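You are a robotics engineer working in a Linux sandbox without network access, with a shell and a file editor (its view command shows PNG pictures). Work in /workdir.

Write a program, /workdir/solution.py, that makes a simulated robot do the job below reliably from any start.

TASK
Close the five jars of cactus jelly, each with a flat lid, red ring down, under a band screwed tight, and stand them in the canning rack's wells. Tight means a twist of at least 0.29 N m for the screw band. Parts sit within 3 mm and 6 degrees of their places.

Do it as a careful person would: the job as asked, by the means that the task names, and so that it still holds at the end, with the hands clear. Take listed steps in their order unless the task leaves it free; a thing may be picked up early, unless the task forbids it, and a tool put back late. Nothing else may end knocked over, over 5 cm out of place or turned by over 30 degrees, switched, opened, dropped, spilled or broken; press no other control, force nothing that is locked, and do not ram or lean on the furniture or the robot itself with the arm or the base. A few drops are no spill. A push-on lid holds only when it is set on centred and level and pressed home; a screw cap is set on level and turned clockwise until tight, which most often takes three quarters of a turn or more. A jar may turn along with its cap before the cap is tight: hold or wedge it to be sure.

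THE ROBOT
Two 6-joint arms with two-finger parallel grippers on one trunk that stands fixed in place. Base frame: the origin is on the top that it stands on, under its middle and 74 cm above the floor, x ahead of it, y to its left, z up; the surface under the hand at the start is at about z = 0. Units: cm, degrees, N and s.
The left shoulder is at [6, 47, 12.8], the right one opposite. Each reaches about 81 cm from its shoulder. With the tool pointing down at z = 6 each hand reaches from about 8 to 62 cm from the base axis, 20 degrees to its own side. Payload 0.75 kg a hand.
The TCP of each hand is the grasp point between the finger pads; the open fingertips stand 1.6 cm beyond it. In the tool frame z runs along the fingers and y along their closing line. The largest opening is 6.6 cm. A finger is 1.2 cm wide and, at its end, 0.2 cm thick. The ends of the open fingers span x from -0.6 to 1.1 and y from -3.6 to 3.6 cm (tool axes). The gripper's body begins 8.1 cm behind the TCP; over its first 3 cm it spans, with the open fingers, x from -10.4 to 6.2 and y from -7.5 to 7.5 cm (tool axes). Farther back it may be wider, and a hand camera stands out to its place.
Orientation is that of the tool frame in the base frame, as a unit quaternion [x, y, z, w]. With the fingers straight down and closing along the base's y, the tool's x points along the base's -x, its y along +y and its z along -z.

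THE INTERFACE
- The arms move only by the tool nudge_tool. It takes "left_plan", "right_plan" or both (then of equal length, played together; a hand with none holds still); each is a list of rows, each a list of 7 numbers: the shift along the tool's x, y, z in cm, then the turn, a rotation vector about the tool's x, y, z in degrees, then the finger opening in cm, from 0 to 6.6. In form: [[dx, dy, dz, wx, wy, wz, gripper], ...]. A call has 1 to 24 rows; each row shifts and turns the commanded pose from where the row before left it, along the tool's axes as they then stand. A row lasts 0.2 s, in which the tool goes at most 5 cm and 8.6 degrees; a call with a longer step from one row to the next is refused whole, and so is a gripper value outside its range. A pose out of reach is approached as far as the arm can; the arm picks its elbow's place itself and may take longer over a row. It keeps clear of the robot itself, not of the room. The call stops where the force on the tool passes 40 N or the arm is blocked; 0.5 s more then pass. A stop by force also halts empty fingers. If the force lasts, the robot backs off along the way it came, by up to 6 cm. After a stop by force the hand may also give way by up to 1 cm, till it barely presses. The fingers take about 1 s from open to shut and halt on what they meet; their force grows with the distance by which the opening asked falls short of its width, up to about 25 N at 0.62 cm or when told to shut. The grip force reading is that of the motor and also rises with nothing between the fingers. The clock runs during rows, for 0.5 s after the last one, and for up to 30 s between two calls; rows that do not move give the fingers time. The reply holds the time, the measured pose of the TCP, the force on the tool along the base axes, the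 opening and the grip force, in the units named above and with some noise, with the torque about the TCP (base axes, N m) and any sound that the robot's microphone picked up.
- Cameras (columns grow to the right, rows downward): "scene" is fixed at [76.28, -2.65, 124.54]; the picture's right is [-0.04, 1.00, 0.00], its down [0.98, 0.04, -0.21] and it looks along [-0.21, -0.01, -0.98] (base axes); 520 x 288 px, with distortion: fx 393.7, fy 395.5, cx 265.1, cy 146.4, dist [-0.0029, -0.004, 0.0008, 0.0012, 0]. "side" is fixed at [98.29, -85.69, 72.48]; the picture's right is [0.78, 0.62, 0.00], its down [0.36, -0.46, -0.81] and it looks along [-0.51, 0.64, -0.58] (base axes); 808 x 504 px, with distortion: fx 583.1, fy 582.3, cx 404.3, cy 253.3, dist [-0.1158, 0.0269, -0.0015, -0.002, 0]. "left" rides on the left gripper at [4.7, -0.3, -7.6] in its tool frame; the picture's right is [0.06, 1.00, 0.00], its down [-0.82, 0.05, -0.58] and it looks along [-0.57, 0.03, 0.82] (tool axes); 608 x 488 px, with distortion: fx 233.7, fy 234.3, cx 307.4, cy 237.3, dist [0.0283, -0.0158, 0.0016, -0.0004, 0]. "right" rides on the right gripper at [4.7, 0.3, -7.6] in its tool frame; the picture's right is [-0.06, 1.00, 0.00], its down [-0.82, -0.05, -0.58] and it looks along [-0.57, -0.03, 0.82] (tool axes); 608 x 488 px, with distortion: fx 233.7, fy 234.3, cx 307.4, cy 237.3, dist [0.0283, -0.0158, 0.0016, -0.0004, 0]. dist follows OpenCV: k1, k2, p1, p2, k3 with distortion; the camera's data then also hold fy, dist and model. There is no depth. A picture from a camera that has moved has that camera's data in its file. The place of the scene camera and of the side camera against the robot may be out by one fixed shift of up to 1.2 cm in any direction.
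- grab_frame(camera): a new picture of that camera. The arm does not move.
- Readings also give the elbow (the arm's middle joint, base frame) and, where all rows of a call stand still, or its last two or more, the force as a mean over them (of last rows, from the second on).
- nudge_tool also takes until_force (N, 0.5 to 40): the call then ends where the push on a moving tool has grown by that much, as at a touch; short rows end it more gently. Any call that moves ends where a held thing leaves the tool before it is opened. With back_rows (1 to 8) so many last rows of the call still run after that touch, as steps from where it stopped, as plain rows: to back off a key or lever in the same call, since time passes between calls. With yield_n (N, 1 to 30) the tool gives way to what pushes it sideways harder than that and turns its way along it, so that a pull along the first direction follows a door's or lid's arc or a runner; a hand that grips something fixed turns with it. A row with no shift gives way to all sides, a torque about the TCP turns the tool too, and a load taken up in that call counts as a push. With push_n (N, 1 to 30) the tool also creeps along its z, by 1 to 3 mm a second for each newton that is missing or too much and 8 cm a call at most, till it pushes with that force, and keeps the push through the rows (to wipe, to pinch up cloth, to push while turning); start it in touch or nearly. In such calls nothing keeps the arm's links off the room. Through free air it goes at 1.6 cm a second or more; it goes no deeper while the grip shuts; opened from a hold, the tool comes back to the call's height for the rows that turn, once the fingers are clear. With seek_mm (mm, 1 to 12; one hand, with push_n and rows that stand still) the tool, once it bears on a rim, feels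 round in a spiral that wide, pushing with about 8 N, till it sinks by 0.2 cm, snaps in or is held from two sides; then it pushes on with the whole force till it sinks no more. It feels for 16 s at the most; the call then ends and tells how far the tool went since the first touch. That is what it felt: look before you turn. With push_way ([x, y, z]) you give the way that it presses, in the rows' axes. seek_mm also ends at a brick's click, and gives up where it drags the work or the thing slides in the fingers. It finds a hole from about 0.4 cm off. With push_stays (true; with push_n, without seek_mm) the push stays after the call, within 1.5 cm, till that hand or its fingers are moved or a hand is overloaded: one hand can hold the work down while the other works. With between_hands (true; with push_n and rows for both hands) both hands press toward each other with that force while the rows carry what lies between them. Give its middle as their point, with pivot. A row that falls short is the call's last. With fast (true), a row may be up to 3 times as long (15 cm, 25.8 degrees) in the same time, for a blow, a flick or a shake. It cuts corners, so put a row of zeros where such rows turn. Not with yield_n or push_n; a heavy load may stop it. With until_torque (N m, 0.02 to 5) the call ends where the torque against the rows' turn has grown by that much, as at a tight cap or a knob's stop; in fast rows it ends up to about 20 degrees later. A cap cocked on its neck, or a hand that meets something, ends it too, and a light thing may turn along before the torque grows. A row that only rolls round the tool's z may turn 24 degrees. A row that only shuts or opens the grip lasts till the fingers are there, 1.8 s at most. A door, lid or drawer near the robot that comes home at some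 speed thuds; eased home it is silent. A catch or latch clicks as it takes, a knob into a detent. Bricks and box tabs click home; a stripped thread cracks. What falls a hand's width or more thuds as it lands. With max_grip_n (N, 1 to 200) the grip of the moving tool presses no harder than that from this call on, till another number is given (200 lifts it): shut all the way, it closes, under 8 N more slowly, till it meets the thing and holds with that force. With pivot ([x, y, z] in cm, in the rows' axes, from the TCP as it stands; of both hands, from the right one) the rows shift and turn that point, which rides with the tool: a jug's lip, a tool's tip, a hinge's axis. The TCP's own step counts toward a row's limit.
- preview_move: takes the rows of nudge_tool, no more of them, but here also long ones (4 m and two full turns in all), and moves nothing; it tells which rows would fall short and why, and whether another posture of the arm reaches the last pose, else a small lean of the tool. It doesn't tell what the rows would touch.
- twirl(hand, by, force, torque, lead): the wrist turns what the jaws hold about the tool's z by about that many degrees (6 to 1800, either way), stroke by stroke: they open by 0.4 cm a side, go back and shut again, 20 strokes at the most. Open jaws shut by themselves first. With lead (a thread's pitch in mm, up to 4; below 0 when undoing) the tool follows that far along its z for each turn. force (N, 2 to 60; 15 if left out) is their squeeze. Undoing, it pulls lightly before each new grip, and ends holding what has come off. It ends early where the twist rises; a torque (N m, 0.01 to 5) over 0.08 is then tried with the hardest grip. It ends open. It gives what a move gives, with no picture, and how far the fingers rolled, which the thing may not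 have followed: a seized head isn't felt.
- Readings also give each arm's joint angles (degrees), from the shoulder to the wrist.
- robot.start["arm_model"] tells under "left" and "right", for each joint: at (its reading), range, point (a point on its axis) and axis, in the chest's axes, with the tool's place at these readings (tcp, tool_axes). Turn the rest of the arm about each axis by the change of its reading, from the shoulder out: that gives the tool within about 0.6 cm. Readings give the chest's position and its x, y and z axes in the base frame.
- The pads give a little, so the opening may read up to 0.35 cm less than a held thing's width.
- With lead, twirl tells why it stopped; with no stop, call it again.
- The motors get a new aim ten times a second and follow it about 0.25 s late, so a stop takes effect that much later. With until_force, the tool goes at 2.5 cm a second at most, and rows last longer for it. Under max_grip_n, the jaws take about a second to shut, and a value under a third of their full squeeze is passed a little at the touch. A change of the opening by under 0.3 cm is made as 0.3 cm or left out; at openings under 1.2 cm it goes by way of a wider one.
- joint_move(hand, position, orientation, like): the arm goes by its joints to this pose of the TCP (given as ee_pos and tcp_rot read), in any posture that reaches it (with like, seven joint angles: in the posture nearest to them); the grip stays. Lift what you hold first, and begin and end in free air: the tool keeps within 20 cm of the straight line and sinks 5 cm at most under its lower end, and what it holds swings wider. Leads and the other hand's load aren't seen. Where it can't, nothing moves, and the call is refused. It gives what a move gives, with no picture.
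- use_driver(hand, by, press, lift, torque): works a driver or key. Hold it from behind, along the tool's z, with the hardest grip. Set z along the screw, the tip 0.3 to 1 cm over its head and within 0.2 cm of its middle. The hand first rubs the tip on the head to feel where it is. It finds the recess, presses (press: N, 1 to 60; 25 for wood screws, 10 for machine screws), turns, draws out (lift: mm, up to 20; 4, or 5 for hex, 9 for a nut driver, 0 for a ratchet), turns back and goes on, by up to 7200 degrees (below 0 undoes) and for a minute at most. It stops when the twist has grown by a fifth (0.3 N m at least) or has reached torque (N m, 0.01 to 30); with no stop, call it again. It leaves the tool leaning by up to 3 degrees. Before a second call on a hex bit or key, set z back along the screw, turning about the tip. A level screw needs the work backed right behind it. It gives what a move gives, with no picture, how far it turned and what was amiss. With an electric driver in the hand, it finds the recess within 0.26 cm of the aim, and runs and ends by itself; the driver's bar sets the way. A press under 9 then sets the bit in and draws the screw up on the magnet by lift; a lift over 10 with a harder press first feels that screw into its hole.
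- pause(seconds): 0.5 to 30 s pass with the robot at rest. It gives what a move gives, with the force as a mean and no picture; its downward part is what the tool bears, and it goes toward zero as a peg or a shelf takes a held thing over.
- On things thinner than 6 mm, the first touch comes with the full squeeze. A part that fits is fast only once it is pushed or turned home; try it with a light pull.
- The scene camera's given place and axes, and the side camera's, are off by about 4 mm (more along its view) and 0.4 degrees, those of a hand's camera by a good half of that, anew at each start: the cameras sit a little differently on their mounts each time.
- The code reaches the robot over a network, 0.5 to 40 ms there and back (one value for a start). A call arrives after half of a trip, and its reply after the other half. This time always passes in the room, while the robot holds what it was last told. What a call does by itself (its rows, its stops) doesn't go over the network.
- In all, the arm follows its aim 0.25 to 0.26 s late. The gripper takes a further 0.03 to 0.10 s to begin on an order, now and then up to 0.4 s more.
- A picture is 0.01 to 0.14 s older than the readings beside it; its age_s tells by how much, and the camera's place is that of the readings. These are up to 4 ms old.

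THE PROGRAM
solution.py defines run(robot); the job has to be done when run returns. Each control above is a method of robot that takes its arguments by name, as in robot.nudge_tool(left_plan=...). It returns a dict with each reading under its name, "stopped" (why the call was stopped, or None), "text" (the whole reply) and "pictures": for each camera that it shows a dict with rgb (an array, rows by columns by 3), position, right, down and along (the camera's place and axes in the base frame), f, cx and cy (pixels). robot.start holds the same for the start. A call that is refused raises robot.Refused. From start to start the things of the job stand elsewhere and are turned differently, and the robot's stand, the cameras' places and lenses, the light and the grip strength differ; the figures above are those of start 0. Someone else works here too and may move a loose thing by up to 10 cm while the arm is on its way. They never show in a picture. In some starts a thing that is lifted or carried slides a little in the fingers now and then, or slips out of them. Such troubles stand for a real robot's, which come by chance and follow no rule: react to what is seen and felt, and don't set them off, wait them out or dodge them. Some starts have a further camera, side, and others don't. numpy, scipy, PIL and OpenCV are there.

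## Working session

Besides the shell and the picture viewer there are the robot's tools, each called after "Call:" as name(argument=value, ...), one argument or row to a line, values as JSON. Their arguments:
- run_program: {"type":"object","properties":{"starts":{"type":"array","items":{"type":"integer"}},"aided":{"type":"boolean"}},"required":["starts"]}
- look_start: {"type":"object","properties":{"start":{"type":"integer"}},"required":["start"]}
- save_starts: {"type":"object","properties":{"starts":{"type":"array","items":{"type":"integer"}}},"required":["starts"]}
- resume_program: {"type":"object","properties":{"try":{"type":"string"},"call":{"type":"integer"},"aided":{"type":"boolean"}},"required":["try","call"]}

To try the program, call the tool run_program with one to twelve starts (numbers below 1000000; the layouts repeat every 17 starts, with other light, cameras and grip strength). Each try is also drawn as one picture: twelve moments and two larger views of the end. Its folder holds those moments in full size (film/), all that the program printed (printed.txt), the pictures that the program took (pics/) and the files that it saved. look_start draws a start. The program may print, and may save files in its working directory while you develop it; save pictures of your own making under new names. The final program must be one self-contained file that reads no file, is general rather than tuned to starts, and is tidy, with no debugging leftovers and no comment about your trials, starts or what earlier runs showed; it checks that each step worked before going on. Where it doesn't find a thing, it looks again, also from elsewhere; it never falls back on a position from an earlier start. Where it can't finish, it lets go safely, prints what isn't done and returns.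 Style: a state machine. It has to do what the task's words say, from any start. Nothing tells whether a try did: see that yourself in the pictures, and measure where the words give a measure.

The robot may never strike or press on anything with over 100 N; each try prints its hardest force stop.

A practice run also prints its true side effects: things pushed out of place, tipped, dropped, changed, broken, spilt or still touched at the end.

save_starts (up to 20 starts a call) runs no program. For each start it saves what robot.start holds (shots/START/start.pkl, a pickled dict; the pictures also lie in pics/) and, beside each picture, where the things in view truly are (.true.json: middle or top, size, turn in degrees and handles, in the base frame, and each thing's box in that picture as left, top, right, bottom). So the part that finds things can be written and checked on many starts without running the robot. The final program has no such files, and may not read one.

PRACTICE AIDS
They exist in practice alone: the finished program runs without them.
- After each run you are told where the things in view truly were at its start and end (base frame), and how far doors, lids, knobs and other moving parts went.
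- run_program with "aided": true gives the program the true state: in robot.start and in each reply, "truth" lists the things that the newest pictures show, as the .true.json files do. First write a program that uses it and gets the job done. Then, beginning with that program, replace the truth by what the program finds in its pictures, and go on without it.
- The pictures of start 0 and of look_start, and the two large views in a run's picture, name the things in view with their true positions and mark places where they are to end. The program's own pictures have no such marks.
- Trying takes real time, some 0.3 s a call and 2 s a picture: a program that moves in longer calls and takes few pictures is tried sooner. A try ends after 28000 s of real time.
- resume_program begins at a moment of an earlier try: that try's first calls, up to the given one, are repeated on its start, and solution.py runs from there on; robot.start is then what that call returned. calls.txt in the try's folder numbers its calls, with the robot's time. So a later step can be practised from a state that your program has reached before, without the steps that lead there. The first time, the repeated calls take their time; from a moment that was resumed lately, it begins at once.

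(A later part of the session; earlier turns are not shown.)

Call:
run_program(
  starts=[266,267,268,269,270,271,272,273,274,275,276,277],
)

```text
start 266: the program ran to its end; ended at 1932 s after 1266 calls; force stops 0; side effects: none; picture: runs/126_start266/film.png
truly, at the start (base frame, cm): canning rack middle [53.7, -10.9, 1.9], turned 87.0 degrees; jelly jar middle [64.4, -48.0, 5.8], turned 137.0 degrees; flat lid middle [65.1, 10.1, 2.4], turned 91.0 degrees; jelly jar middle [59.3, -36.6, 5.8], turned 138.0 degrees; flat lid middle [65.0, 20.5, 2.4], turned 91.0 degrees; jelly jar middle [51.9, -53.3, 5.8], turned -60.0 degrees; flat lid middle [64.9, 30.9, 2.4], turned 91.0 degrees; jelly jar middle [27.3, -53.0, 3.4], turned 97.0 degrees; flat lid middle [64.7, 41.3, 2.4], turned 91.0 degrees; jelly jar middle [41.9, -37.3, 5.8], turned 129.0 degrees; flat lid middle [54.0, 15.2, 2.4], turned 91.0 degrees; screw band middle [43.1, 9.8, 1.8], turned 91.0 degrees; screw band middle [43.0, 20.2, 1.8], turned 91.0 degrees; screw band middle [42.9, 30.6, 1.8], turned 91.0 degrees; screw band middle [39.1, 45.8, 1.5], turned -143.0 degrees; screw band middle [52.1, 43.3, 1.8], turned -2.0 degrees
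truly, at the end (base frame, cm): canning rack middle [54.0, -10.7, 1.9], turned 87.0 degrees; jelly jar middle [51.1, -18.4, 5.6], turned 140.0 degrees; flat lid middle [52.0, -2.8, 10.4], turned -53.0 degrees; jelly jar middle [61.1, -6.4, 5.6], turned 93.0 degrees; flat lid middle [60.3, -16.0, 10.4], turned -61.0 degrees; jelly jar middle [45.7, -10.3, 5.6], turned -143.0 degrees; flat lid middle [51.1, -18.4, 10.4], turned -22.0 degrees; jelly jar middle [52.0, -2.7, 5.6], turned -131.0 degrees; flat lid middle [45.7, -10.3, 10.4], turned -78.0 degrees; jelly jar middle [60.3, -16.0, 5.6], turned 20.0 degrees; flat lid middle [61.1, -6.4, 10.4], turned -4.0 degrees; screw band middle [51.1, -18.4, 10.0], turned -75.0 degrees; screw band middle [61.1, -6.4, 10.0], turned -94.0 degrees; screw band middle [60.3, -16.0, 10.0], turned -157.0 degrees; screw band middle [52.0, -2.7, 10.0], turned 8.0 degrees; screw band middle [45.7, -10.3, 10.0], turned 98.0 degrees
Band 1 has taken a twist of 0.45 N m.
Band 2 has taken a twist of 0.41 N m.
Band 3 has taken a twist of 0.44 N m.
Band 4 has taken a twist of 0.37 N m.
Trouble: the lid does not sit in the fingers as it should
Trouble: the left hand has no room to take the next part
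Trouble: the left hand has no room to take the next part
Trouble: the left hand has no room to take the next part
Trouble: the fingers have missed the lid
Trouble: the fingers have missed the lid
Band 5 has taken a twist of 0.38 N m.
All jars stand closed in the rack.

start 267: the program ran to its end; ended at 1587 s after 1075 calls; force stops 0; side effects: none; picture: runs/126_start267/film.png
truly, at the start (base frame, cm): canning rack middle [50.8, -9.2, 1.9], turned 88.0 degrees; jelly jar middle [41.2, -51.4, 5.8], turned 49.0 degrees; flat lid middle [64.3, 10.4, 2.4], turned 89.0 degrees; jelly jar middle [54.8, -30.5, 5.8], turned 55.0 degrees; flat lid middle [64.5, 20.8, 2.4], turned 89.0 degrees; jelly jar middle [55.0, -47.6, 5.8], turned -89.0 degrees; flat lid middle [64.7, 31.2, 2.4], turned 89.0 degrees; jelly jar middle [43.8, -41.7, 5.8], turned -179.0 degrees; flat lid middle [64.9, 41.6, 2.4], turned 89.0 degrees; jelly jar middle [65.5, -44.2, 5.8], turned 79.0 degrees; flat lid middle [53.4, 15.8, 2.4], turned 89.0 degrees; screw band middle [42.3, 10.8, 1.8], turned 89.0 degrees; screw band middle [53.0, 27.1, 1.8], turned 83.0 degrees; screw band middle [37.6, 23.2, 1.8], turned -167.0 degrees; screw band middle [41.3, 36.7, 1.8], turned 45.0 degrees; screw band middle [53.8, 36.6, 1.8], turned 89.0 degrees
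truly, at the end (base frame, cm): canning rack middle [50.8, -9.2, 1.9], turned 88.0 degrees; jelly jar middle [42.4, -8.8, 5.6], turned 30.0 degrees; flat lid middle [42.4, -8.7, 10.4], turned 11.0 degrees; jelly jar middle [57.5, -14.3, 5.6], turned 16.0 degrees; flat lid middle [48.0, -17.0, 10.4], turned -30.0 degrees; jelly jar middle [48.6, -1.2, 5.6], turned -81.0 degrees; flat lid middle [57.7, -4.5, 10.4], turned -3.0 degrees; jelly jar middle [48.0, -17.1, 5.6], turned 165.0 degrees; flat lid middle [48.6, -1.2, 10.4], turned 15.0 degrees; jelly jar middle [57.7, -4.5, 5.6], turned 104.0 degrees; flat lid middle [57.5, -14.3, 10.4], turned 13.0 degrees; screw band middle [57.5, -14.3, 10.0], turned -93.0 degrees; screw band middle [57.7, -4.5, 10.0], turned -95.0 degrees; screw band middle [48.0, -17.1, 10.0], turned -9.0 degrees; screw band middle [48.6, -1.2, 10.0], turned -112.0 degrees; screw band middle [42.4, -8.8, 10.0], turned -106.0 degrees
Band 1 has taken a twist of 0.38 N m.
Band 2 has taken a twist of 0.42 N m.
Band 3 has taken a twist of 0.37 N m.
Band 4 has taken a twist of 0.43 N m.
Band 5 has taken a twist of 0.39 N m.
All jars stand closed in the rack.

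start 268: the program ran to its end; ended at 1722 s after 1122 calls; force stops 0; side effects: none; picture: runs/126_start268/film.png
truly, at the start (base frame, cm): canning rack middle [57.1, -9.4, 1.9], turned 179.0 degrees; jelly jar middle [53.3, -39.3, 5.8], turned 122.0 degrees; flat lid middle [64.0, 11.0, 2.4], turned 93.0 degrees; jelly jar middle [67.5, -29.2, 5.8], turned -5.0 degrees; flat lid middle [63.5, 21.4, 2.4], turned 93.0 degrees; jelly jar middle [48.1, -49.1, 5.8], turned -86.0 degrees; flat lid middle [62.9, 31.8, 2.4], turned 93.0 degrees; jelly jar middle [64.1, -38.1, 5.8], turned -3.0 degrees; flat lid middle [62.4, 42.2, 2.4], turned 93.0 degrees; jelly jar middle [57.0, -52.0, 5.8], turned -179.0 degrees; flat lid middle [52.8, 15.6, 2.4], turned 93.0 degrees; screw band middle [42.1, 9.9, 1.8], turned 93.0 degrees; screw band middle [36.5, 20.2, 1.8], turned 110.0 degrees; screw band middle [34.7, 31.0, 1.7], turned -168.0 degrees; screw band middle [40.4, 41.0, 1.8], turned 93.0 degrees; screw band middle [51.9, 41.0, 1.8], turned 18.0 degrees
truly, at the end (base frame, cm): canning rack middle [54.6, -6.4, 1.9], turned 178.0 degrees; jelly jar middle [59.6, 0.2, 5.6], turned 159.0 degrees; flat lid middle [59.7, 0.2, 10.4], turned 45.0 degrees; jelly jar middle [62.5, -9.1, 5.6], turned -40.0 degrees; flat lid middle [54.4, -14.7, 10.4], turned -1.0 degrees; jelly jar middle [46.6, -8.6, 5.6], turned -98.0 degrees; flat lid middle [46.6, -8.6, 10.4], turned 17.0 degrees; jelly jar middle [54.4, -14.6, 5.6], turned -43.0 degrees; flat lid middle [50.0, 0.7, 10.4], turned 24.0 degrees; jelly jar middle [50.0, 0.6, 5.6], turned -160.0 degrees; flat lid middle [62.4, -9.1, 10.4], turned 12.0 degrees; screw band middle [59.6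, 0.2, 10.0], turned -26.0 degrees; screw band middle [62.5, -9.1, 10.0], turned -52.0 degrees; screw band middle [54.4, -14.6, 10.0], turned 10.0 degrees; screw band middle [46.6, -8.6, 10.0], turned -84.0 degrees; screw band middle [50.0, 0.6, 10.0], turned -140.0 degrees
Band 1 has taken a twist of 0.43 N m.
Band 2 has taken a twist of 0.41 N m.
Band 3 has taken a twist of 0.41 N m.
Band 4 has taken a twist of 0.39 N m.
Band 5 has taken a twist of 0.42 N m.
All jars stand closed in the rack.

start 269: the program ran to its end; ended at 1780 s after 1176 calls; force stops 0; side effects: none; picture: runs/126_start269/film.png
truly, at the start (base frame, cm): canning rack middle [52.3, -9.3, 1.9], turned 90.0 degrees; jelly jar middle [66.2, -43.1, 5.8], turned 3.0 degrees; flat lid middle [65.0, 10.9, 2.4], turned 93.0 degrees; jelly jar middle [38.0, -39.9, 5.8], turned 80.0 degrees; flat lid middle [64.5, 21.3, 2.4], turned 93.0 degrees; jelly jar middle [62.5, -32.6, 5.8], turned -13.0 degrees; flat lid middle [63.9, 31.7, 2.4], turned 93.0 degrees; jelly jar middle [46.1, -50.8, 5.8], turned -35.0 degrees; flat lid middle [63.4, 42.1, 2.4], turned 93.0 degrees; jelly jar middle [50.7, -29.7, 5.8], turned 139.0 degrees; flat lid middle [53.8, 15.5, 2.4], turned 93.0 degrees; screw band middle [43.0, 9.8, 1.8], turned 93.0 degrees; screw band middle [42.5, 20.2, 1.8], turned 93.0 degrees; screw band middle [38.8, 31.3, 1.8], turned -64.0 degrees; screw band middle [39.7, 46.2, 1.6], turned 138.0 degrees; screw band middle [53.9, 41.8, 1.8], turned -169.0 degrees
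truly, at the end (base frame, cm): canning rack middle [49.4, -9.7, 1.9], turned 87.0 degrees; jelly jar middle [47.3, -1.8, 5.6], turned 16.0 degrees; flat lid middle [41.2, -9.2, 10.4], turned 12.0 degrees; jelly jar middle [46.5, -17.6, 5.6], turned 20.0 degrees; flat lid middle [56.3, -5.1, 10.4], turned 27.0 degrees; jelly jar middle [56.4, -5.1, 5.6], turned -32.0 degrees; flat lid middle [46.5, -17.6, 10.4], turned -25.0 degrees; jelly jar middle [41.2, -9.2, 5.6], turned -86.0 degrees; flat lid middle [47.3, -1.7, 10.4], turned 17.0 degrees; jelly jar middle [55.9, -14.9, 5.6], turned 81.0 degrees; flat lid middle [55.9, -14.9, 10.4], turned 5.0 degrees; screw band middle [56.4, -5.1, 10.0], turned -46.0 degrees; screw band middle [55.9, -14.9, 10.0], turned -95.0 degrees; screw band middle [46.5, -17.6, 10.0], turned 92.0 degrees; screw band middle [41.2, -9.2, 10.0], turned -91.0 degrees; screw band middle [47.3, -1.8, 10.0], turned 19.0 degrees
Band 1 has taken a twist of 0.38 N m.
Band 2 has taken a twist of 0.46 N m.
Band 3 has taken a twist of 0.42 N m.
Band 4 has taken a twist of 0.42 N m.
Band 5 has taken a twist of 0.42 N m.
All jars stand closed in the rack.

start 270: the program ran to its end; ended at 1830 s after 1233 calls; force stops 0; side effects: none; picture: runs/126_start270/film.png
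truly, at the start (base frame, cm): canning rack middle [47.9, -4.5, 1.9], turned 91.0 degrees; jelly jar middle [31.8, -34.9, 5.8], turned 115.0 degrees; flat lid middle [60.5, 16.0, 2.4], turned 92.0 degrees; jelly jar middle [47.0, -23.3, 5.8], turned -22.0 degrees; flat lid middle [60.1, 26.4, 2.4], turned 92.0 degrees; jelly jar middle [56.6, -48.6, 5.8], turned -134.0 degrees; flat lid middle [59.6, 36.8, 2.4], turned 92.0 degrees; jelly jar middle [44.9, -58.4, 3.4], turned -177.0 degrees; flat lid middle [59.2, 47.2, 2.4], turned 92.0 degrees; jelly jar middle [33.1, -58.5, 3.4], turned 1.0 degrees; flat lid middle [49.3, 20.7, 2.4], turned 92.0 degrees; screw band middle [38.5, 15.0, 1.8], turned 92.0 degrees; screw band middle [38.1, 25.4, 1.8], turned 92.0 degrees; screw band middle [37.8, 38.3, 1.8], turned 86.0 degrees; screw band middle [30.8, 51.1, 1.4], turned -2.0 degrees; screw band middle [41.9, 49.5, 1.8], turned 66.0 degrees
truly, at the end (base frame, cm): canning rack middle [47.9, -4.5, 1.9], turned 91.0 degrees; jelly jar middle [54.7, -9.4, 5.6], turned 82.0 degrees; flat lid middle [54.6, -9.3, 10.4], turned 8.0 degrees; jelly jar middle [54.6, 0.4, 5.6], turned -69.0 degrees; flat lid middle [45.4, -12.3, 10.4], turned -24.0 degrees; jelly jar middle [45.4, -12.4, 5.6], turned 177.0 degrees; flat lid middle [45.3, 3.4, 10.4], turned 42.0 degrees; jelly jar middle [45.3, 3.4, 5.6], turned 8.0 degrees; flat lid middle [39.6, -4.6, 10.4], turned -15.0 degrees; jelly jar middle [39.6, -4.6, 5.6], turned 48.0 degrees; flat lid middle [54.6, 0.4, 10.4], turned 17.0 degrees; screw band middle [45.4, -12.4, 10.0], turned -84.0 degrees; screw band middle [54.6, 0.4, 10.0], turned -81.0 degrees; screw band middle [54.7, -9.4, 10.0], turned -97.0 degrees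; screw band middle [39.6, -4.6, 10.0], turned 140.0 degrees; screw band middle [45.3, 3.4, 10.0], turned -112.0 degrees
Band 1 has taken a twist of 0.48 N m.
Band 2 has taken a twist of 0.44 N m.
Band 3 has taken a twist of 0.51 N m.
Band 4 has taken a twist of 0.45 N m.
Band 5 has taken a twist of 0.45 N m.
All jars stand closed in the rack.

start 271: the program ran to its end; ended at 1776 s after 1195 calls; force stops 0; side effects: none; picture: runs/126_start271/film.png
truly, at the start (base frame, cm): canning rack middle [48.7, -11.3, 1.9], turned 92.0 degrees; jelly jar middle [55.6, -53.9, 5.8], turned 127.0 degrees; flat lid middle [62.5, 8.7, 2.4], turned 88.0 degrees; jelly jar middle [69.2, -29.4, 5.8], turned 64.0 degrees; flat lid middle [62.9, 19.1, 2.4], turned 88.0 degrees; jelly jar middle [59.1, -32.8, 5.8], turned -78.0 degrees; flat lid middle [63.3, 29.5, 2.4], turned 88.0 degrees; jelly jar middle [37.7, -51.6, 5.8], turned -97.0 degrees; flat lid middle [63.7, 39.9, 2.4], turned 88.0 degrees; jelly jar middle [44.3, -39.1, 5.8], turned 75.0 degrees; flat lid middle [51.7, 14.3, 2.4], turned 88.0 degrees; screw band middle [40.5, 9.6, 1.8], turned 88.0 degrees; screw band middle [38.5, 21.0, 1.8], turned 85.0 degrees; screw band middle [41.1, 31.7, 1.8], turned 89.0 degrees; screw band middle [38.9, 42.1, 1.8], turned -118.0 degrees; screw band middle [53.3, 45.3, 1.7], turned 24.0 degrees
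truly, at the end (base frame, cm): canning rack middle [48.7, -11.3, 1.9], turned 92.0 degrees; jelly jar middle [40.5, -11.5, 5.6], turned 74.0 degrees; flat lid middle [46.4, -19.1, 10.4], turned -6.0 degrees; jelly jar middle [46.4, -19.1, 5.6], turned 17.0 degrees; flat lid middle [55.2, -6.3, 10.4], turned 3.0 degrees; jelly jar middle [55.6, -15.9, 5.6], turned -95.0 degrees; flat lid middle [45.9, -3.3, 10.4], turned -51.0 degrees; jelly jar middle [46.0, -3.3, 5.6], turned -158.0 degrees; flat lid middle [40.5, -11.5, 10.4], turned -53.0 degrees; jelly jar middle [55.3, -6.3, 5.6], turned 41.0 degrees; flat lid middle [55.7, -15.9, 10.4], turned -8.0 degrees; screw band middle [55.3, -6.3, 10.0], turned -63.0 degrees; screw band middle [55.6, -15.9, 10.0], turned -98.0 degrees; screw band middle [46.4, -19.1, 10.0], turned -108.0 degrees; screw band middle [46.0, -3.3, 10.0], turned 0.0 degrees; screw band middle [40.5, -11.5, 10.0], turned -171.0 degrees
Band 1 has taken a twist of 0.40 N m.
Band 2 has taken a twist of 0.42 N m.
Band 3 has taken a twist of 0.42 N m.
Band 4 has taken a twist of 0.37 N m.
Trouble: the fingers have missed the band's wall
Band 5 has taken a twist of 0.41 N m.
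All jars stand closed in the rack.

start 272: the program ran to its end; ended at 1643 s after 838 calls; force stops 0; side effects: none; picture: runs/126_start272/film.png
truly, at the start (base frame, cm): canning rack middle [45.5, -4.0, 1.9], turned 92.0 degrees; jelly jar middle [60.8, -47.2, 5.8], turned -63.0 degrees; flat lid middle [59.2, 17.0, 2.4], turned 89.0 degrees; jelly jar middle [55.9, -27.6, 5.8], turned 163.0 degrees; flat lid middle [59.3, 27.4, 2.4], turned 89.0 degrees; jelly jar middle [45.8, -31.3, 5.8], turned 0.0 degrees; flat lid middle [59.4, 37.8, 2.4], turned 89.0 degrees; jelly jar middle [32.1, -56.2, 3.4], turned 2.0 degrees; flat lid middle [59.5, 48.2, 2.4], turned 89.0 degrees; jelly jar middle [35.0, -34.8, 5.8], turned -8.0 degrees; flat lid middle [48.2, 22.3, 2.4], turned 89.0 degrees; screw band middle [37.2, 17.2, 1.8], turned 89.0 degrees; screw band middle [35.6, 28.2, 1.8], turned -80.0 degrees; screw band middle [37.4, 38.0, 1.8], turned 89.0 degrees; screw band middle [32.9, 51.1, 1.5], turned 91.0 degrees; screw band middle [48.5, 44.2, 1.8], turned 45.0 degrees
truly, at the end (base frame, cm): canning rack middle [45.4, -4.2, 1.9], turned 92.0 degrees; jelly jar middle [60.8, -47.2, 5.8], turned -63.0 degrees; flat lid middle [54.0, 9.6, 3.6], turned 54.0 degrees; jelly jar middle [55.9, -27.6, 5.8], turned 163.0 degrees; flat lid middle [59.3, 27.4, 2.4], turned 89.0 degrees; jelly jar middle [57.7, 6.5, 3.5], turned 54.0 degrees; flat lid middle [59.4, 37.8, 2.4], turned 89.0 degrees; jelly jar middle [32.1, -56.2, 3.4], turned 2.0 degrees; flat lid middle [59.5, 48.2, 2.4], turned 89.0 degrees; jelly jar middle [52.4, -8.8, 5.6], turned -2.0 degrees; flat lid middle [52.3, -8.8, 10.4], turned 8.0 degrees; screw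 band middle [54.3, 9.3, 3.6], turned 50.0 degrees; screw band middle [52.4, -8.8, 10.0], turned 108.0 degrees; screw band middle [37.4, 38.0, 1.8], turned 89.0 degrees; screw band middle [32.9, 51.1, 1.5], turned 91.0 degrees; screw band middle [48.5, 44.2, 1.8], turned 45.0 degrees
Trouble: the fingers have missed the band's wall
Band 1 has taken a twist of 0.42 N m.
Trouble: stopped in row 8 (right hand): the held thing left the tool
Band 2 has taken a twist of 0.39 N m.
Trouble: something is in the way above the ring
Trouble: stopped in row 13 (left hand): the held thing left the tool
Trouble: no hand has room at the fallen jar
Trouble: no hand has room at the fallen jar
Trouble: no hand has room at the fallen jar
Trouble: no hand has room at the fallen jar
Trouble: no hand has room at the fallen jar
Trouble: no hand has room at the fallen jar
Trouble: no hand has room at the fallen jar
Not done: 4 of the jars do not stand closed in the rack.

start 273: the program ran to its end; ended at 1759 s after 1161 calls; force stops 0; side effects: none; picture: runs/126_start273/film.png
truly, at the start (base frame, cm): canning rack middle [51.0, -10.0, 1.9], turned 90.0 degrees; jelly jar middle [47.8, -53.2, 5.8], turned 123.0 degrees; flat lid middle [63.2, 10.9, 2.4], turned 89.0 degrees; jelly jar middle [63.3, -47.1, 5.8], turned 151.0 degrees; flat lid middle [63.4, 21.3, 2.4], turned 89.0 degrees; jelly jar middle [51.7, -39.6, 5.8], turned 93.0 degrees; flat lid middle [63.6, 31.7, 2.4], turned 89.0 degrees; jelly jar middle [37.9, -53.9, 5.8], turned -5.0 degrees; flat lid middle [63.8, 42.1, 2.4], turned 89.0 degrees; jelly jar middle [36.1, -38.5, 5.8], turned 103.0 degrees; flat lid middle [52.3, 16.4, 2.4], turned 89.0 degrees; screw band middle [39.3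, 8.8, 1.8], turned 162.0 degrees; screw band middle [36.3, 21.0, 1.8], turned -144.0 degrees; screw band middle [41.6, 32.2, 1.8], turned 89.0 degrees; screw band middle [42.0, 47.5, 1.7], turned -160.0 degrees; screw band middle [52.7, 37.2, 1.8], turned 89.0 degrees
truly, at the end (base frame, cm): canning rack middle [51.0, -10.0, 1.9], turned 90.0 degrees; jelly jar middle [48.4, -2.2, 5.6], turned 74.0 degrees; flat lid middle [57.9, -5.3, 10.4], turned 8.0 degrees; jelly jar middle [48.5, -17.9, 5.6], turned 98.0 degrees; flat lid middle [48.6, -18.0, 10.4], turned -17.0 degrees; jelly jar middle [57.8, -14.8, 5.6], turned 25.0 degrees; flat lid middle [42.8, -10.2, 10.4], turned -18.0 degrees; jelly jar middle [42.7, -10.2, 5.6], turned -42.0 degrees; flat lid middle [48.5, -2.2, 10.4], turned -38.0 degrees; jelly jar middle [57.9, -5.2, 5.6], turned 49.0 degrees; flat lid middle [57.8, -14.8, 10.4], turned -2.0 degrees; screw band middle [57.9, -5.2, 10.0], turned -4.0 degrees; screw band middle [57.8, -14.8, 10.0], turned 57.0 degrees; screw band middle [48.5, -17.9, 10.0], turned -117.0 degrees; screw band middle [48.4, -2.2, 10.0], turned -30.0 degrees; screw band middle [42.7, -10.2, 10.0], turned -117.0 degrees
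Band 1 has taken a twist of 0.47 N m.
Band 2 has taken a twist of 0.42 N m.
Band 3 has taken a twist of 0.41 N m.
Band 4 has taken a twist of 0.47 N m.
Band 5 has taken a twist of 0.45 N m.
All jars stand closed in the rack.

start 274: the program ran to its end; ended at 1618 s after 1053 calls; force stops 0; side effects: none; picture: runs/126_start274/film.png
truly, at the start (base frame, cm): canning rack middle [55.5, -9.0, 1.9], turned 93.0 degrees; jelly jar middle [68.1, -48.8, 5.8], turned -105.0 degrees; flat lid middle [65.7, 12.2, 2.4], turned 93.0 degrees; jelly jar middle [58.4, -34.9, 5.8], turned 167.0 degrees; flat lid middle [65.2, 22.6, 2.4], turned 93.0 degrees; jelly jar middle [40.2, -53.3, 5.8], turned 61.0 degrees; flat lid middle [64.7, 33.0, 2.4], turned 93.0 degrees; jelly jar middle [39.1, -41.6, 5.8], turned -70.0 degrees; flat lid middle [64.2, 43.4, 2.4], turned 93.0 degrees; jelly jar middle [46.8, -31.1, 5.8], turned -178.0 degrees; flat lid middle [54.5, 16.9, 2.4], turned 93.0 degrees; screw band middle [43.7, 11.2, 1.8], turned 93.0 degrees; screw band middle [43.0, 26.4, 1.8], turned 92.0 degrees; screw band middle [52.9, 26.4, 1.8], turned -67.0 degrees; screw band middle [39.0, 43.7, 1.8], turned -158.0 degrees; screw band middle [53.5, 37.7, 1.8], turned 93.0 degrees
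truly, at the end (base frame, cm): canning rack middle [55.5, -9.0, 1.9], turned 93.0 degrees; jelly jar middle [47.2, -9.6, 5.6], turned -112.0 degrees; flat lid middle [62.5, -13.4, 10.4], turned 25.0 degrees; jelly jar middle [62.5, -13.4, 5.6], turned 134.0 degrees; flat lid middle [53.4, -17.1, 10.4], turned -11.0 degrees; jelly jar middle [52.4, -1.3, 5.6], turned 47.0 degrees; flat lid middle [47.2, -9.6, 10.4], turned -6.0 degrees; jelly jar middle [53.3, -17.1, 5.6], turned -120.0 degrees; flat lid middle [52.4, -1.3, 10.4], turned -12.0 degrees; jelly jar middle [62.0, -3.9, 5.6], turned 158.0 degrees; flat lid middle [62.1, -3.9, 10.4], turned -4.0 degrees; screw band middle [53.3, -17.1, 10.0], turned -78.0 degrees; screw band middle [62.0, -3.9, 10.0], turned -99.0 degrees; screw band middle [62.5, -13.4, 10.0], turned 101.0 degrees; screw band middle [52.4, -1.3, 10.0], turned 3.0 degrees; screw band middle [47.2, -9.6, 10.0], turned -109.0 degrees
Band 1 has taken a twist of 0.38 N m.
Band 2 has taken a twist of 0.44 N m.
Band 3 has taken a twist of 0.43 N m.
Band 4 has taken a twist of 0.39 N m.
Band 5 has taken a twist of 0.38 N m.
All jars stand closed in the rack.

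start 275: the program ran to its end; ended at 1749 s after 1142 calls; force stops 0; side effects: none; picture: runs/126_start275/film.png
truly, at the start (base frame, cm): canning rack middle [52.1, -4.1, 1.9], turned 3.0 degrees; jelly jar middle [50.8, -49.0, 5.8], turned 145.0 degrees; flat lid middle [59.4, 18.0, 2.4], turned 93.0 degrees; jelly jar middle [61.6, -28.0, 5.8], turned 7.0 degrees; flat lid middle [58.8, 28.4, 2.4], turned 93.0 degrees; jelly jar middle [61.4, -47.4, 5.8], turned 71.0 degrees; flat lid middle [58.3, 38.8, 2.4], turned 93.0 degrees; jelly jar middle [34.2, -26.4, 5.8], turned 8.0 degrees; flat lid middle [57.7, 49.2, 2.4], turned 93.0 degrees; jelly jar middle [46.3, -23.2, 5.8], turned 15.0 degrees; flat lid middle [48.1, 22.6, 2.4], turned 93.0 degrees; screw band middle [37.4, 16.8, 1.8], turned 93.0 degrees; screw band middle [34.0, 27.2, 1.8], turned -111.0 degrees; screw band middle [36.3, 37.6, 1.8], turned 93.0 degrees; screw band middle [32.9, 47.8, 1.8], turned 4.0 degrees; screw band middle [47.0, 43.4, 1.8], turned 93.0 degrees
truly, at the end (base frame, cm): canning rack middle [52.1, -4.1, 1.9], turned 3.0 degrees; jelly jar middle [51.6, 4.1, 5.6], turned -170.0 degrees; flat lid middle [47.6, -11.0, 10.4], turned -26.0 degrees; jelly jar middle [47.6, -11.0, 5.6], turned -45.0 degrees; flat lid middle [51.6, 4.1, 10.4], turned -43.0 degrees; jelly jar middle [60.0, -1.0, 5.6], turned -164.0 degrees; flat lid middle [44.0, -2.2, 10.4], turned 12.0 degrees; jelly jar middle [44.0, -2.2, 5.6], turned 26.0 degrees; flat lid middle [60.0, -1.0, 10.4], turned 55.0 degrees; jelly jar middle [57.3, -10.4, 5.6], turned -44.0 degrees; flat lid middle [57.3, -10.4, 10.4], turned -5.0 degrees; screw band middle [47.6, -11.0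, 10.0], turned -100.0 degrees; screw band middle [57.3, -10.4, 10.0], turned 61.0 degrees; screw band middle [44.0, -2.2, 10.0], turned -86.0 degrees; screw band middle [51.6, 4.1, 10.0], turned 158.0 degrees; screw band middle [60.0, -1.0, 10.0], turned -36.0 degrees
Band 1 has taken a twist of 0.42 N m.
Band 2 has taken a twist of 0.48 N m.
Trouble: stopped in row 8 (left hand): the held thing left the tool
Band 3 has taken a twist of 0.38 N m.
Band 4 has taken a twist of 0.38 N m.
Band 5 has taken a twist of 0.46 N m.
All jars stand closed in the rack.

start 276: the program ran to its end; ended at 2490 s after 1648 calls; force stops 0; side effects: none; picture: runs/126_start276/film.png
truly, at the start (base frame, cm): canning rack middle [48.2, -8.7, 1.9], turned 89.0 degrees; jelly jar middle [50.2, -28.9, 5.8], turned -85.0 degrees; flat lid middle [62.1, 10.4, 2.4], turned 88.0 degrees; jelly jar middle [43.3, -47.5, 5.8], turned -151.0 degrees; flat lid middle [62.5, 20.8, 2.4], turned 88.0 degrees; jelly jar middle [67.0, -29.1, 5.8], turned -114.0 degrees; flat lid middle [63.0, 31.2, 2.4], turned 88.0 degrees; jelly jar middle [64.4, -62.8, 3.4], turned 6.0 degrees; flat lid middle [63.4, 41.6, 2.4], turned 88.0 degrees; jelly jar middle [40.5, -29.8, 5.8], turned -89.0 degrees; flat lid middle [51.3, 16.1, 2.4], turned 88.0 degrees; screw band middle [40.1, 11.4, 1.8], turned 88.0 degrees; screw band middle [42.7, 20.8, 1.8], turned 170.0 degrees; screw band middle [41.0, 32.1, 1.8], turned 88.0 degrees; screw band middle [38.7, 43.8, 1.8], turned -144.0 degrees; screw band middle [52.4, 47.4, 1.6], turned -34.0 degrees
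truly, at the end (base frame, cm): canning rack middle [48.2, -8.7, 1.9], turned 90.0 degrees; jelly jar middle [45.8, -16.6, 5.6], turned -166.0 degrees; flat lid middle [45.8, -16.6, 10.4], turned -29.0 degrees; jelly jar middle [39.9, -8.7, 5.6], turned 177.0 degrees; flat lid middle [55.0, -4.0, 10.4], turned -38.0 degrees; jelly jar middle [55.1, -4.0, 5.6], turned -169.0 degrees; flat lid middle [40.0, -8.7, 10.4], turned -20.0 degrees; jelly jar middle [45.9, -0.7, 5.6], turned 132.0 degrees; flat lid middle [45.8, -0.7, 10.4], turned -40.0 degrees; jelly jar middle [54.8, -13.7, 5.6], turned -156.0 degrees; flat lid middle [54.8, -13.6, 10.4], turned -11.0 degrees; screw band middle [55.1, -4.0, 10.0], turned -107.0 degrees; screw band middle [54.8, -13.7, 10.0], turned -22.0 degrees; screw band middle [45.8, -16.6, 10.0], turned -132.0 degrees; screw band middle [39.9, -8.7, 10.0], turned 5.0 degrees; screw band middle [45.9, -0.7, 10.0], turned 97.0 degrees
Band 1 has taken a twist of 0.37 N m.
Band 2 has taken a twist of 0.34 N m.
Band 3 has taken a twist of 0.35 N m.
Band 4 has taken a twist of 0.34 N m.
Band 5 has taken a twist of 0.38 N m.
Trouble: something is in the way above the ring
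All jars stand closed in the rack.

start 277: the program ran to its end; ended at 1916 s after 1257 calls; force stops 0; side effects: none; picture: runs/126_start277/film.png
truly, at the start (base frame, cm): canning rack middle [48.9, -11.1, 1.9], turned 87.0 degrees; jelly jar middle [49.5, -53.8, 5.8], turned -8.0 degrees; flat lid middle [64.0, 13.1, 2.4], turned 92.0 degrees; jelly jar middle [60.7, -30.5, 5.8], turned 121.0 degrees; flat lid middle [63.6, 23.5, 2.4], turned 92.0 degrees; jelly jar middle [60.8, -51.4, 5.8], turned 140.0 degrees; flat lid middle [63.3, 33.9, 2.4], turned 92.0 degrees; jelly jar middle [39.4, -52.1, 5.8], turned -86.0 degrees; flat lid middle [62.9, 44.3, 2.4], turned 92.0 degrees; jelly jar middle [42.1, -37.1, 5.8], turned 132.0 degrees; flat lid middle [52.8, 17.9, 2.4], turned 92.0 degrees; screw band middle [39.4, 10.7, 1.8], turned -171.0 degrees; screw band middle [35.4, 22.7, 1.7], turned -179.0 degrees; screw band middle [41.3, 33.2, 1.8], turned 92.0 degrees; screw band middle [36.4, 45.9, 1.6], turned -128.0 degrees; screw band middle [52.9, 37.8, 1.8], turned 75.0 degrees
truly, at the end (base frame, cm): canning rack middle [48.9, -11.1, 1.9], turned 87.0 degrees; jelly jar middle [40.4, -10.8, 5.6], turned -106.0 degrees; flat lid middle [46.1, -19.0, 10.4], turned -16.0 degrees; jelly jar middle [55.3, -16.3, 5.6], turned 29.0 degrees; flat lid middle [56.0, -6.4, 10.4], turned -4.0 degrees; jelly jar middle [46.8, -3.1, 5.6], turned -170.0 degrees; flat lid middle [46.8, -3.1, 10.4], turned 24.0 degrees; jelly jar middle [55.9, -6.4, 5.6], turned -125.0 degrees; flat lid middle [40.4, -10.8, 10.4], turned -89.0 degrees; jelly jar middle [46.1, -19.0, 5.6], turned 54.0 degrees; flat lid middle [55.3, -16.3,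 10.4], turned -39.0 degrees; screw band middle [46.1, -19.0, 10.0], turned 10.0 degrees; screw band middle [55.3, -16.3, 10.0], turned -35.0 degrees; screw band middle [55.9, -6.4, 10.0], turned -102.0 degrees; screw band middle [40.4, -10.8, 10.0], turned -40.0 degrees; screw band middle [46.8, -3.1, 10.0], turned -92.0 degrees
Band 1 has taken a twist of 0.45 N m.
Band 2 has taken a twist of 0.40 N m.
Band 3 has taken a twist of 0.43 N m.
Band 4 has taken a twist of 0.43 N m.
Band 5 has taken a twist of 0.42 N m.
Trouble: the jar in work is not seen
All jars stand closed in the rack.
```

View /workdir/runs/126_start272/film.png

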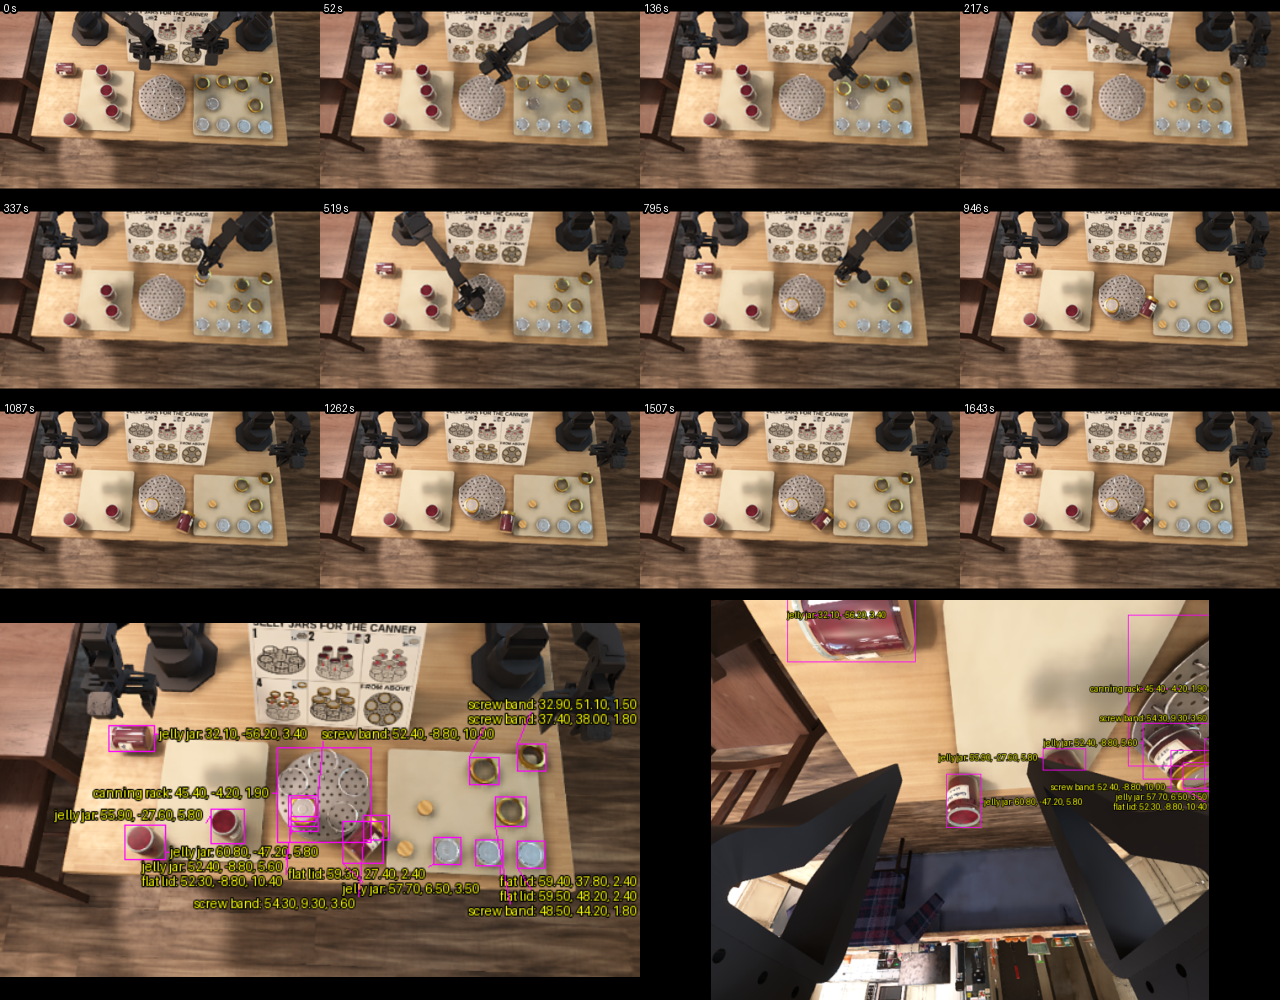

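```bash
cd /workdir; ls runs/126_start272/ ; ls runs/126_start272/pics | tail -40; tail -60 runs/126_start272/calls.txt | cut -c1-200; cat w/cs.py; cat dv.sh; cat src/z_dev.py
```

```text
calls.txt
film
film.png
pics
printed.txt
solution.py
831_left.json
831_left.png
834_left.json
834_left.png
845_scene.json
845_scene.png
847_left.json
847_left.png
850_left.json
850_left.png
860_scene.json
860_scene.png
862_left.json
862_left.png
865_left.json
865_left.png
867_left.json
867_left.png
869_left.json
869_left.png
871_left.json
871_left.png
873_left.json
873_left.png
875_left.json
875_left.png
877_left.json
877_left.png
879_left.json
879_left.png
881_left.json
881_left.png
883_left.json
883_left.png
885_left.json
885_left.png
888_left.json
888_left.png
890_left.json
890_left.png
779 1471.2 s grab_frame
780 1474.4 s nudge_tool
781 1476.4 s nudge_tool
782 1476.5 s grab_frame
783 1484.6 s nudge_tool
784 1487.3 s nudge_tool
785 1488.1 s nudge_tool
786 1488.8 s nudge_tool
787 1489.8 s nudge_tool
788 1492.1 s nudge_tool
789 1494.8 s nudge_tool
790 1500.2 s nudge_tool
791 1502.6 s nudge_tool
792 1507.0 s nudge_tool
793 1507.0 s grab_frame
794 1511.0 s nudge_tool
795 1511.1 s grab_frame
796 1514.5 s nudge_tool
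797 1516.3 s nudge_tool
798 1516.3 s grab_frame
799 1525.7 s nudge_tool
800 1528.5 s nudge_tool
801 1529.3 s nudge_tool
802 1530.0 s nudge_tool
803 1532.2 s nudge_tool
804 1534.9 s nudge_tool
805 1540.1 s nudge_tool
806 1542.4 s nudge_tool
807 1546.8 s nudge_tool
808 1546.8 s grab_frame
809 1550.9 s nudge_tool
810 1550.9 s grab_frame
811 1554.3 s nudge_tool
812 1556.1 s nudge_tool
813 1556.2 s grab_frame
814 1566.5 s nudge_tool
815 1566.5 s grab_frame
816 1569.1 s nudge_tool
817 1569.2 s grab_frame
818 1580.0 s nudge_tool
819 1580.0 s grab_frame
820 1582.8 s nudge_tool
821 1582.9 s grab_frame
822 1593.5 s nudge_tool
823 1593.6 s grab_frame
824 1596.2 s nudge_tool
825 1596.3 s grab_frame
826 1606.5 s nudge_tool
827 1606.6 s grab_frame
828 1609.1 s nudge_tool
829 1609.1 s grab_frame
830 1618.2 s nudge_tool
831 1618.2 s grab_frame
832 1620.7 s nudge_tool
833 1620.7 s grab_frame
834 1629.6 s nudge_tool
835 1629.6 s grab_frame
836 1632.1 s nudge_tool
837 1632.2 s grab_frame
838 1643.0 s nudge_tool
import sys,cv2,numpy as np,glob
run,cols,z=sys.argv[1],int(sys.argv[2]),float(sys.argv[3])
ims=[]
for n in sys.argv[4].split(','):
    f=glob.glob('runs/%s/pics/%03d_*.png'%(run,int(n)))[0]
    im=cv2.imread(f); im=cv2.resize(im,(int(608*z),int(488*z)),interpolation=cv2.INTER_AREA)
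    cv2.putText(im,f.split('/')[-1],(3,14),0,0.5,(0,255,0),1); ims.append(im)
while len(ims)%cols: ims.append(ims[0]*0)
cv2.imwrite('w/a.png',np.vstack([np.hstack(ims[i:i+cols]) for i in range(0,len(ims),cols)]))
#!/bin/bash
# dv.sh [resume-run call] [STOP] [extra code] : writes the development stub
cat > /workdir/solution.py <<EOT
import sys; sys.path.insert(0,'/workdir')
import lib
from lib import *
lib.RESUME=$([ -n "$1" ] && [ "$1" != - ] && echo "('$1',$2)" || echo None)
lib.STOP=${3:-None}
$(printf "%b" "$4")
def run(robot):
    try: lib.dev_run(robot)
    except SystemExit: pass
EOT
cd /workdir && python -c "import runpy; runpy.run_path(\"solution.py\"); print(\"stub ok\")"
import pickle, time, glob as _glob  # DEV
np.set_printoptions(precision=2, suppress=True, linewidth=200)  # DEV
RESUME, STOP, T0, LINK, SHOTS = None, None, time.time(), [None], []  # DEV
NAMES = {"lid": "flat lid", "band": "screw band", "jar": "jelly jar", "closed jar": "screw band", "lying jar": "jelly jar", "lying closed jar": "jelly jar"}  # DEV
def log(*a):  # DEV
    with open("log.txt", "a") as f: _print(LINK[0].count if LINK[0] else 0, *a, file=f)  # DEV
import builtins; _print = builtins.print  # DEV
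def print(*a):  # DEV
    log(*a)  # DEV
    if not str(a[0]).startswith("  !"): _print(LINK[0].count if LINK[0] else 0, *a)  # DEV
def keep(arm, shot):  # DEV
    SHOTS.append((arm.link.count, arm.hand, shot.origin, shot.axes, shot.tool, shot.q, arm.width, shot.focal, shot.middle, shot.dist, arm.held and (arm.held.kind, arm.held.centre, arm.held.normal)))  # DEV
    pickle.dump(SHOTS, open("shots.pkl", "wb"))  # DEV
def nearest_true(link, name, at):  # DEV
    return min([t for t in link.truth or [] if t["name"] == name], key=lambda t: size(np.array(t["centre"]) - at), default=None)  # DEV
def tell(job, tag, part, fresh=False):  # DEV
    text = ""  # DEV
    if fresh and job.link.truth: job.link.call("grab_frame", camera="scene")  # DEV
    mid = part.centre - part.normal * {"lid": 0.18, "band": 0.83, "jar": 4.8, "lying jar": 4.8, "lying closed jar": 5.22, "closed jar": 0.83}[part.kind]  # DEV
    t = nearest_true(job.link, NAMES[part.kind], mid)  # DEV
    if t: text = "| true %s d %s tilt %s" % (t["centre"], mid - t["centre"], t["tilt"])  # DEV
    log(tag, part.kind, part.centre, "lean %.1f q %.2f %.2f" % (part.lean, part.quality, part.shown), text)  # DEV
def angles(stroke):  # DEV
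    link = stroke.arm.link  # DEV
    if not link.truth or not WATCH: return ""  # DEV
    link.call("grab_frame", camera="side" if "side" in WATCH else "scene")  # DEV
    j, b = nearest_true(link, "jelly jar", stroke.centre), nearest_true(link, "screw band", stroke.centre)  # DEV
    return "jar %s %s band %s %s" % (j["centre"], j["yaw"], b["centre"], b["yaw"])  # DEV
WATCH = ""  # DEV
def checkpoint(job, state):  # DEV
    LINK[0] = job.link  # DEV
    name = getattr(state, "func", state).__name__  # DEV
    log("==", name, "t %.0f real %.0f" % (job.link.reading["t"], time.time() - T0))  # DEV
    robot, reading = job.link.robot, job.link.reading  # DEV
    plays = [a.__dict__.pop("play", None) for a in (job.left, job.right)]  # DEV
    job.link.robot, job.link.reading = None, {k: v for k, v in reading.items() if k != "pictures"}  # DEV
    known = [a.known for a in (job.left, job.right)]  # DEV
    job.left.known = job.right.known = (None, None)  # DEV
    pickle.dump((job, state), open("state_%d.pkl" % job.link.count, "wb"))  # DEV
    job.link.robot, job.link.reading = robot, reading  # DEV
    for a, play in zip((job.left, job.right), plays): a.__dict__.update({"play": play} if play else {})  # DEV
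    if STOP and STOP(job, name): raise SystemExit  # DEV
COLD = None  # DEV
def cold_run(robot):  # DEV
    class First: start = pickle.load(open("/workdir/shots/%d/start.pkl" % COLD[0], "rb"))  # DEV
    job = Job(First)  # DEV
    job.link.robot, LINK[0] = robot, job.link  # DEV
    job.link.call("pause", seconds=0.5)  # DEV
    for arm in job.arms: arm.restart()  # DEV
    job.link.call("grab_frame", camera="scene")  # DEV
    job.work = Work(np.array(nearest_true(job.link, "jelly jar", COLD[1])["centre"]) + 4.8 * UP); job.room.parts.append(job.work); job.work.lost = COLD[2]  # DEV
    job.run(job.survey)  # DEV
def dev_run(robot):  # DEV
    if COLD: return cold_run(robot)  # DEV
    if not RESUME: return run(robot)  # DEV
    job, state = pickle.load(open(sorted(_glob.glob("/workdir/runs/%s*/state_%d.pkl" % RESUME))[0], "rb"))  # DEV
    job.link.robot, job.link.truth = robot, robot.start.get("truth")  # DEV
    if not hasattr(job, "feel"): job.feel = Feel(); job.feel.twists = job.free_twists  # DEV
    if job.work and not hasattr(job.work, "twists"): job.work.twists, job.work.wedged = [], False  # DEV
    job.__dict__.setdefault("pushed_from", [])  # DEV
    if EDIT: state = EDIT(job) or state  # DEV
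    job.run(state)  # DEV
EDIT, HALT, PROBES = None, False, None  # DEV
def trace(job, arm, kind):  # DEV
    inner = arm.play  # DEV
    def play(rows, **options):  # DEV
        inner(rows, **options)  # DEV
        F, (p, r) = arm.read("contact_force"), arm.pose  # DEV
        job.link.call("grab_frame", camera=arm.hand)  # DEV
        t = nearest_true(job.link, NAMES[kind], p)  # DEV
        log("   ~ corner", p + r @ HEEL, "F", F, "w", arm.width, arm.read("finger_force"), "rows", len(rows), t and (t["centre"], t["tilt"]), [u["centre"] for u in job.link.truth if "rack" in u["name"]])  # DEV
    arm.play = play  # DEV
```

```bash
cd /workdir; awk '$2>790 && $2<960' runs/126_start272/calls.txt | cut -c1-160 | paste -sd'|' | fold -w 220; ls runs/126_start272/pics | grep png | awk -F_ '$1>440 && $1<600' | paste -sd' '; cat runs/126_start272/printed.txt; cat runs/126_start272/pics/890_left.json
```

```text
513 790.6 s nudge_tool|514 792.1 s nudge_tool|515 793.7 s nudge_tool|516 795.2 s nudge_tool|517 796.8 s nudge_tool|518 798.3 s nudge_tool|519 799.9 s nudge_tool|520 801.4 s nudge_tool|521 803.0 s nudge_tool|522 804.5 s n
udge_tool|523 806.0 s nudge_tool|524 807.6 s nudge_tool|525 809.1 s nudge_tool|526 810.5 s nudge_tool|527 812.1 s nudge_tool|528 814.5 s nudge_tool|529 814.5 s grab_frame|530 816.2 s nudge_tool|531 816.2 s grab_frame|532
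 822.9 s nudge_tool|533 822.9 s grab_frame|534 826.5 s nudge_tool|535 827.2 s nudge_tool|536 828.0 s nudge_tool|537 828.0 s grab_frame|538 829.8 s nudge_tool|539 829.9 s grab_frame|540 831.6 s nudge_tool|541 832.3 s nudg
e_tool|542 834.7 s nudge_tool|543 836.8 s nudge_tool|544 837.8 s nudge_tool|545 840.1 s nudge_tool|546 843.5 s nudge_tool|547 846.9 s nudge_tool|548 848.6 s nudge_tool|549 849.4 s nudge_tool|550 853.1 s nudge_tool|551 85
5.5 s nudge_tool|552 859.3 s nudge_tool|553 860.2 s nudge_tool|554 862.4 s nudge_tool|555 865.8 s nudge_tool|556 865.8 s grab_frame|557 868.7 s nudge_tool|558 868.8 s grab_frame|559 878.3 s nudge_tool|560 880.5 s nudge_t
ool|561 881.2 s nudge_tool|562 882.0 s nudge_tool|563 884.3 s nudge_tool|564 887.7 s nudge_tool|565 893.1 s nudge_tool|566 898.4 s nudge_tool|567 900.5 s nudge_tool|568 902.9 s nudge_tool|569 906.7 s nudge_tool|570 906.7
 s grab_frame|571 910.3 s nudge_tool|572 910.4 s grab_frame|573 913.8 s nudge_tool|574 916.2 s nudge_tool|575 916.2 s grab_frame|576 926.6 s nudge_tool|577 928.8 s nudge_tool|578 929.5 s nudge_tool|579 931.9 s nudge_tool
|580 934.6 s nudge_tool|581 939.6 s nudge_tool|582 942.2 s nudge_tool|583 945.8 s nudge_tool|584 945.8 s grab_frame|585 949.8 s nudge_tool|586 949.8 s grab_frame|587 953.4 s nudge_tool|588 955.2 s nudge_tool|589 955.2 s 
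grab_frame
441_right.png 453_left.png 455_left.png 464_left.png 466_left.png 482_left.png 484_left.png 496_left.png 501_left.png 510_left.png 517_left.png 520_left.png 548_left.png 551_left.png 579_left.png 581_left.png 583_left.png 587_left.png 589_left.png
Trouble: the fingers have missed the band's wall
Band 1 has taken a twist of 0.42 N m.
Trouble: stopped in row 8 (right hand): the held thing left the tool
Band 2 has taken a twist of 0.39 N m.
Trouble: something is in the way above the ring
Trouble: stopped in row 13 (left hand): the held thing left the tool
Trouble: no hand has room at the fallen jar
Trouble: no hand has room at the fallen jar
Trouble: no hand has room at the fallen jar
Trouble: no hand has room at the fallen jar
Trouble: no hand has room at the fallen jar
Trouble: no hand has room at the fallen jar
Trouble: no hand has room at the fallen jar
Not done: 4 of the jars do not stand closed in the rack.
{"position": [46.28, 12.43, 22.85], "right": [0.3758, 0.9265, -0.0158], "down": [0.5908, -0.2264, 0.7744], "along": [0.7139, -0.3004, -0.6325], "f": 233.7, "cx": 307.4, "cy": 237.3, "fy": 234.3, "dist": [0.0283, -0.0158, 0.0016, -0.0004, 0], "model": "radial", "age_s": 0.028}
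```

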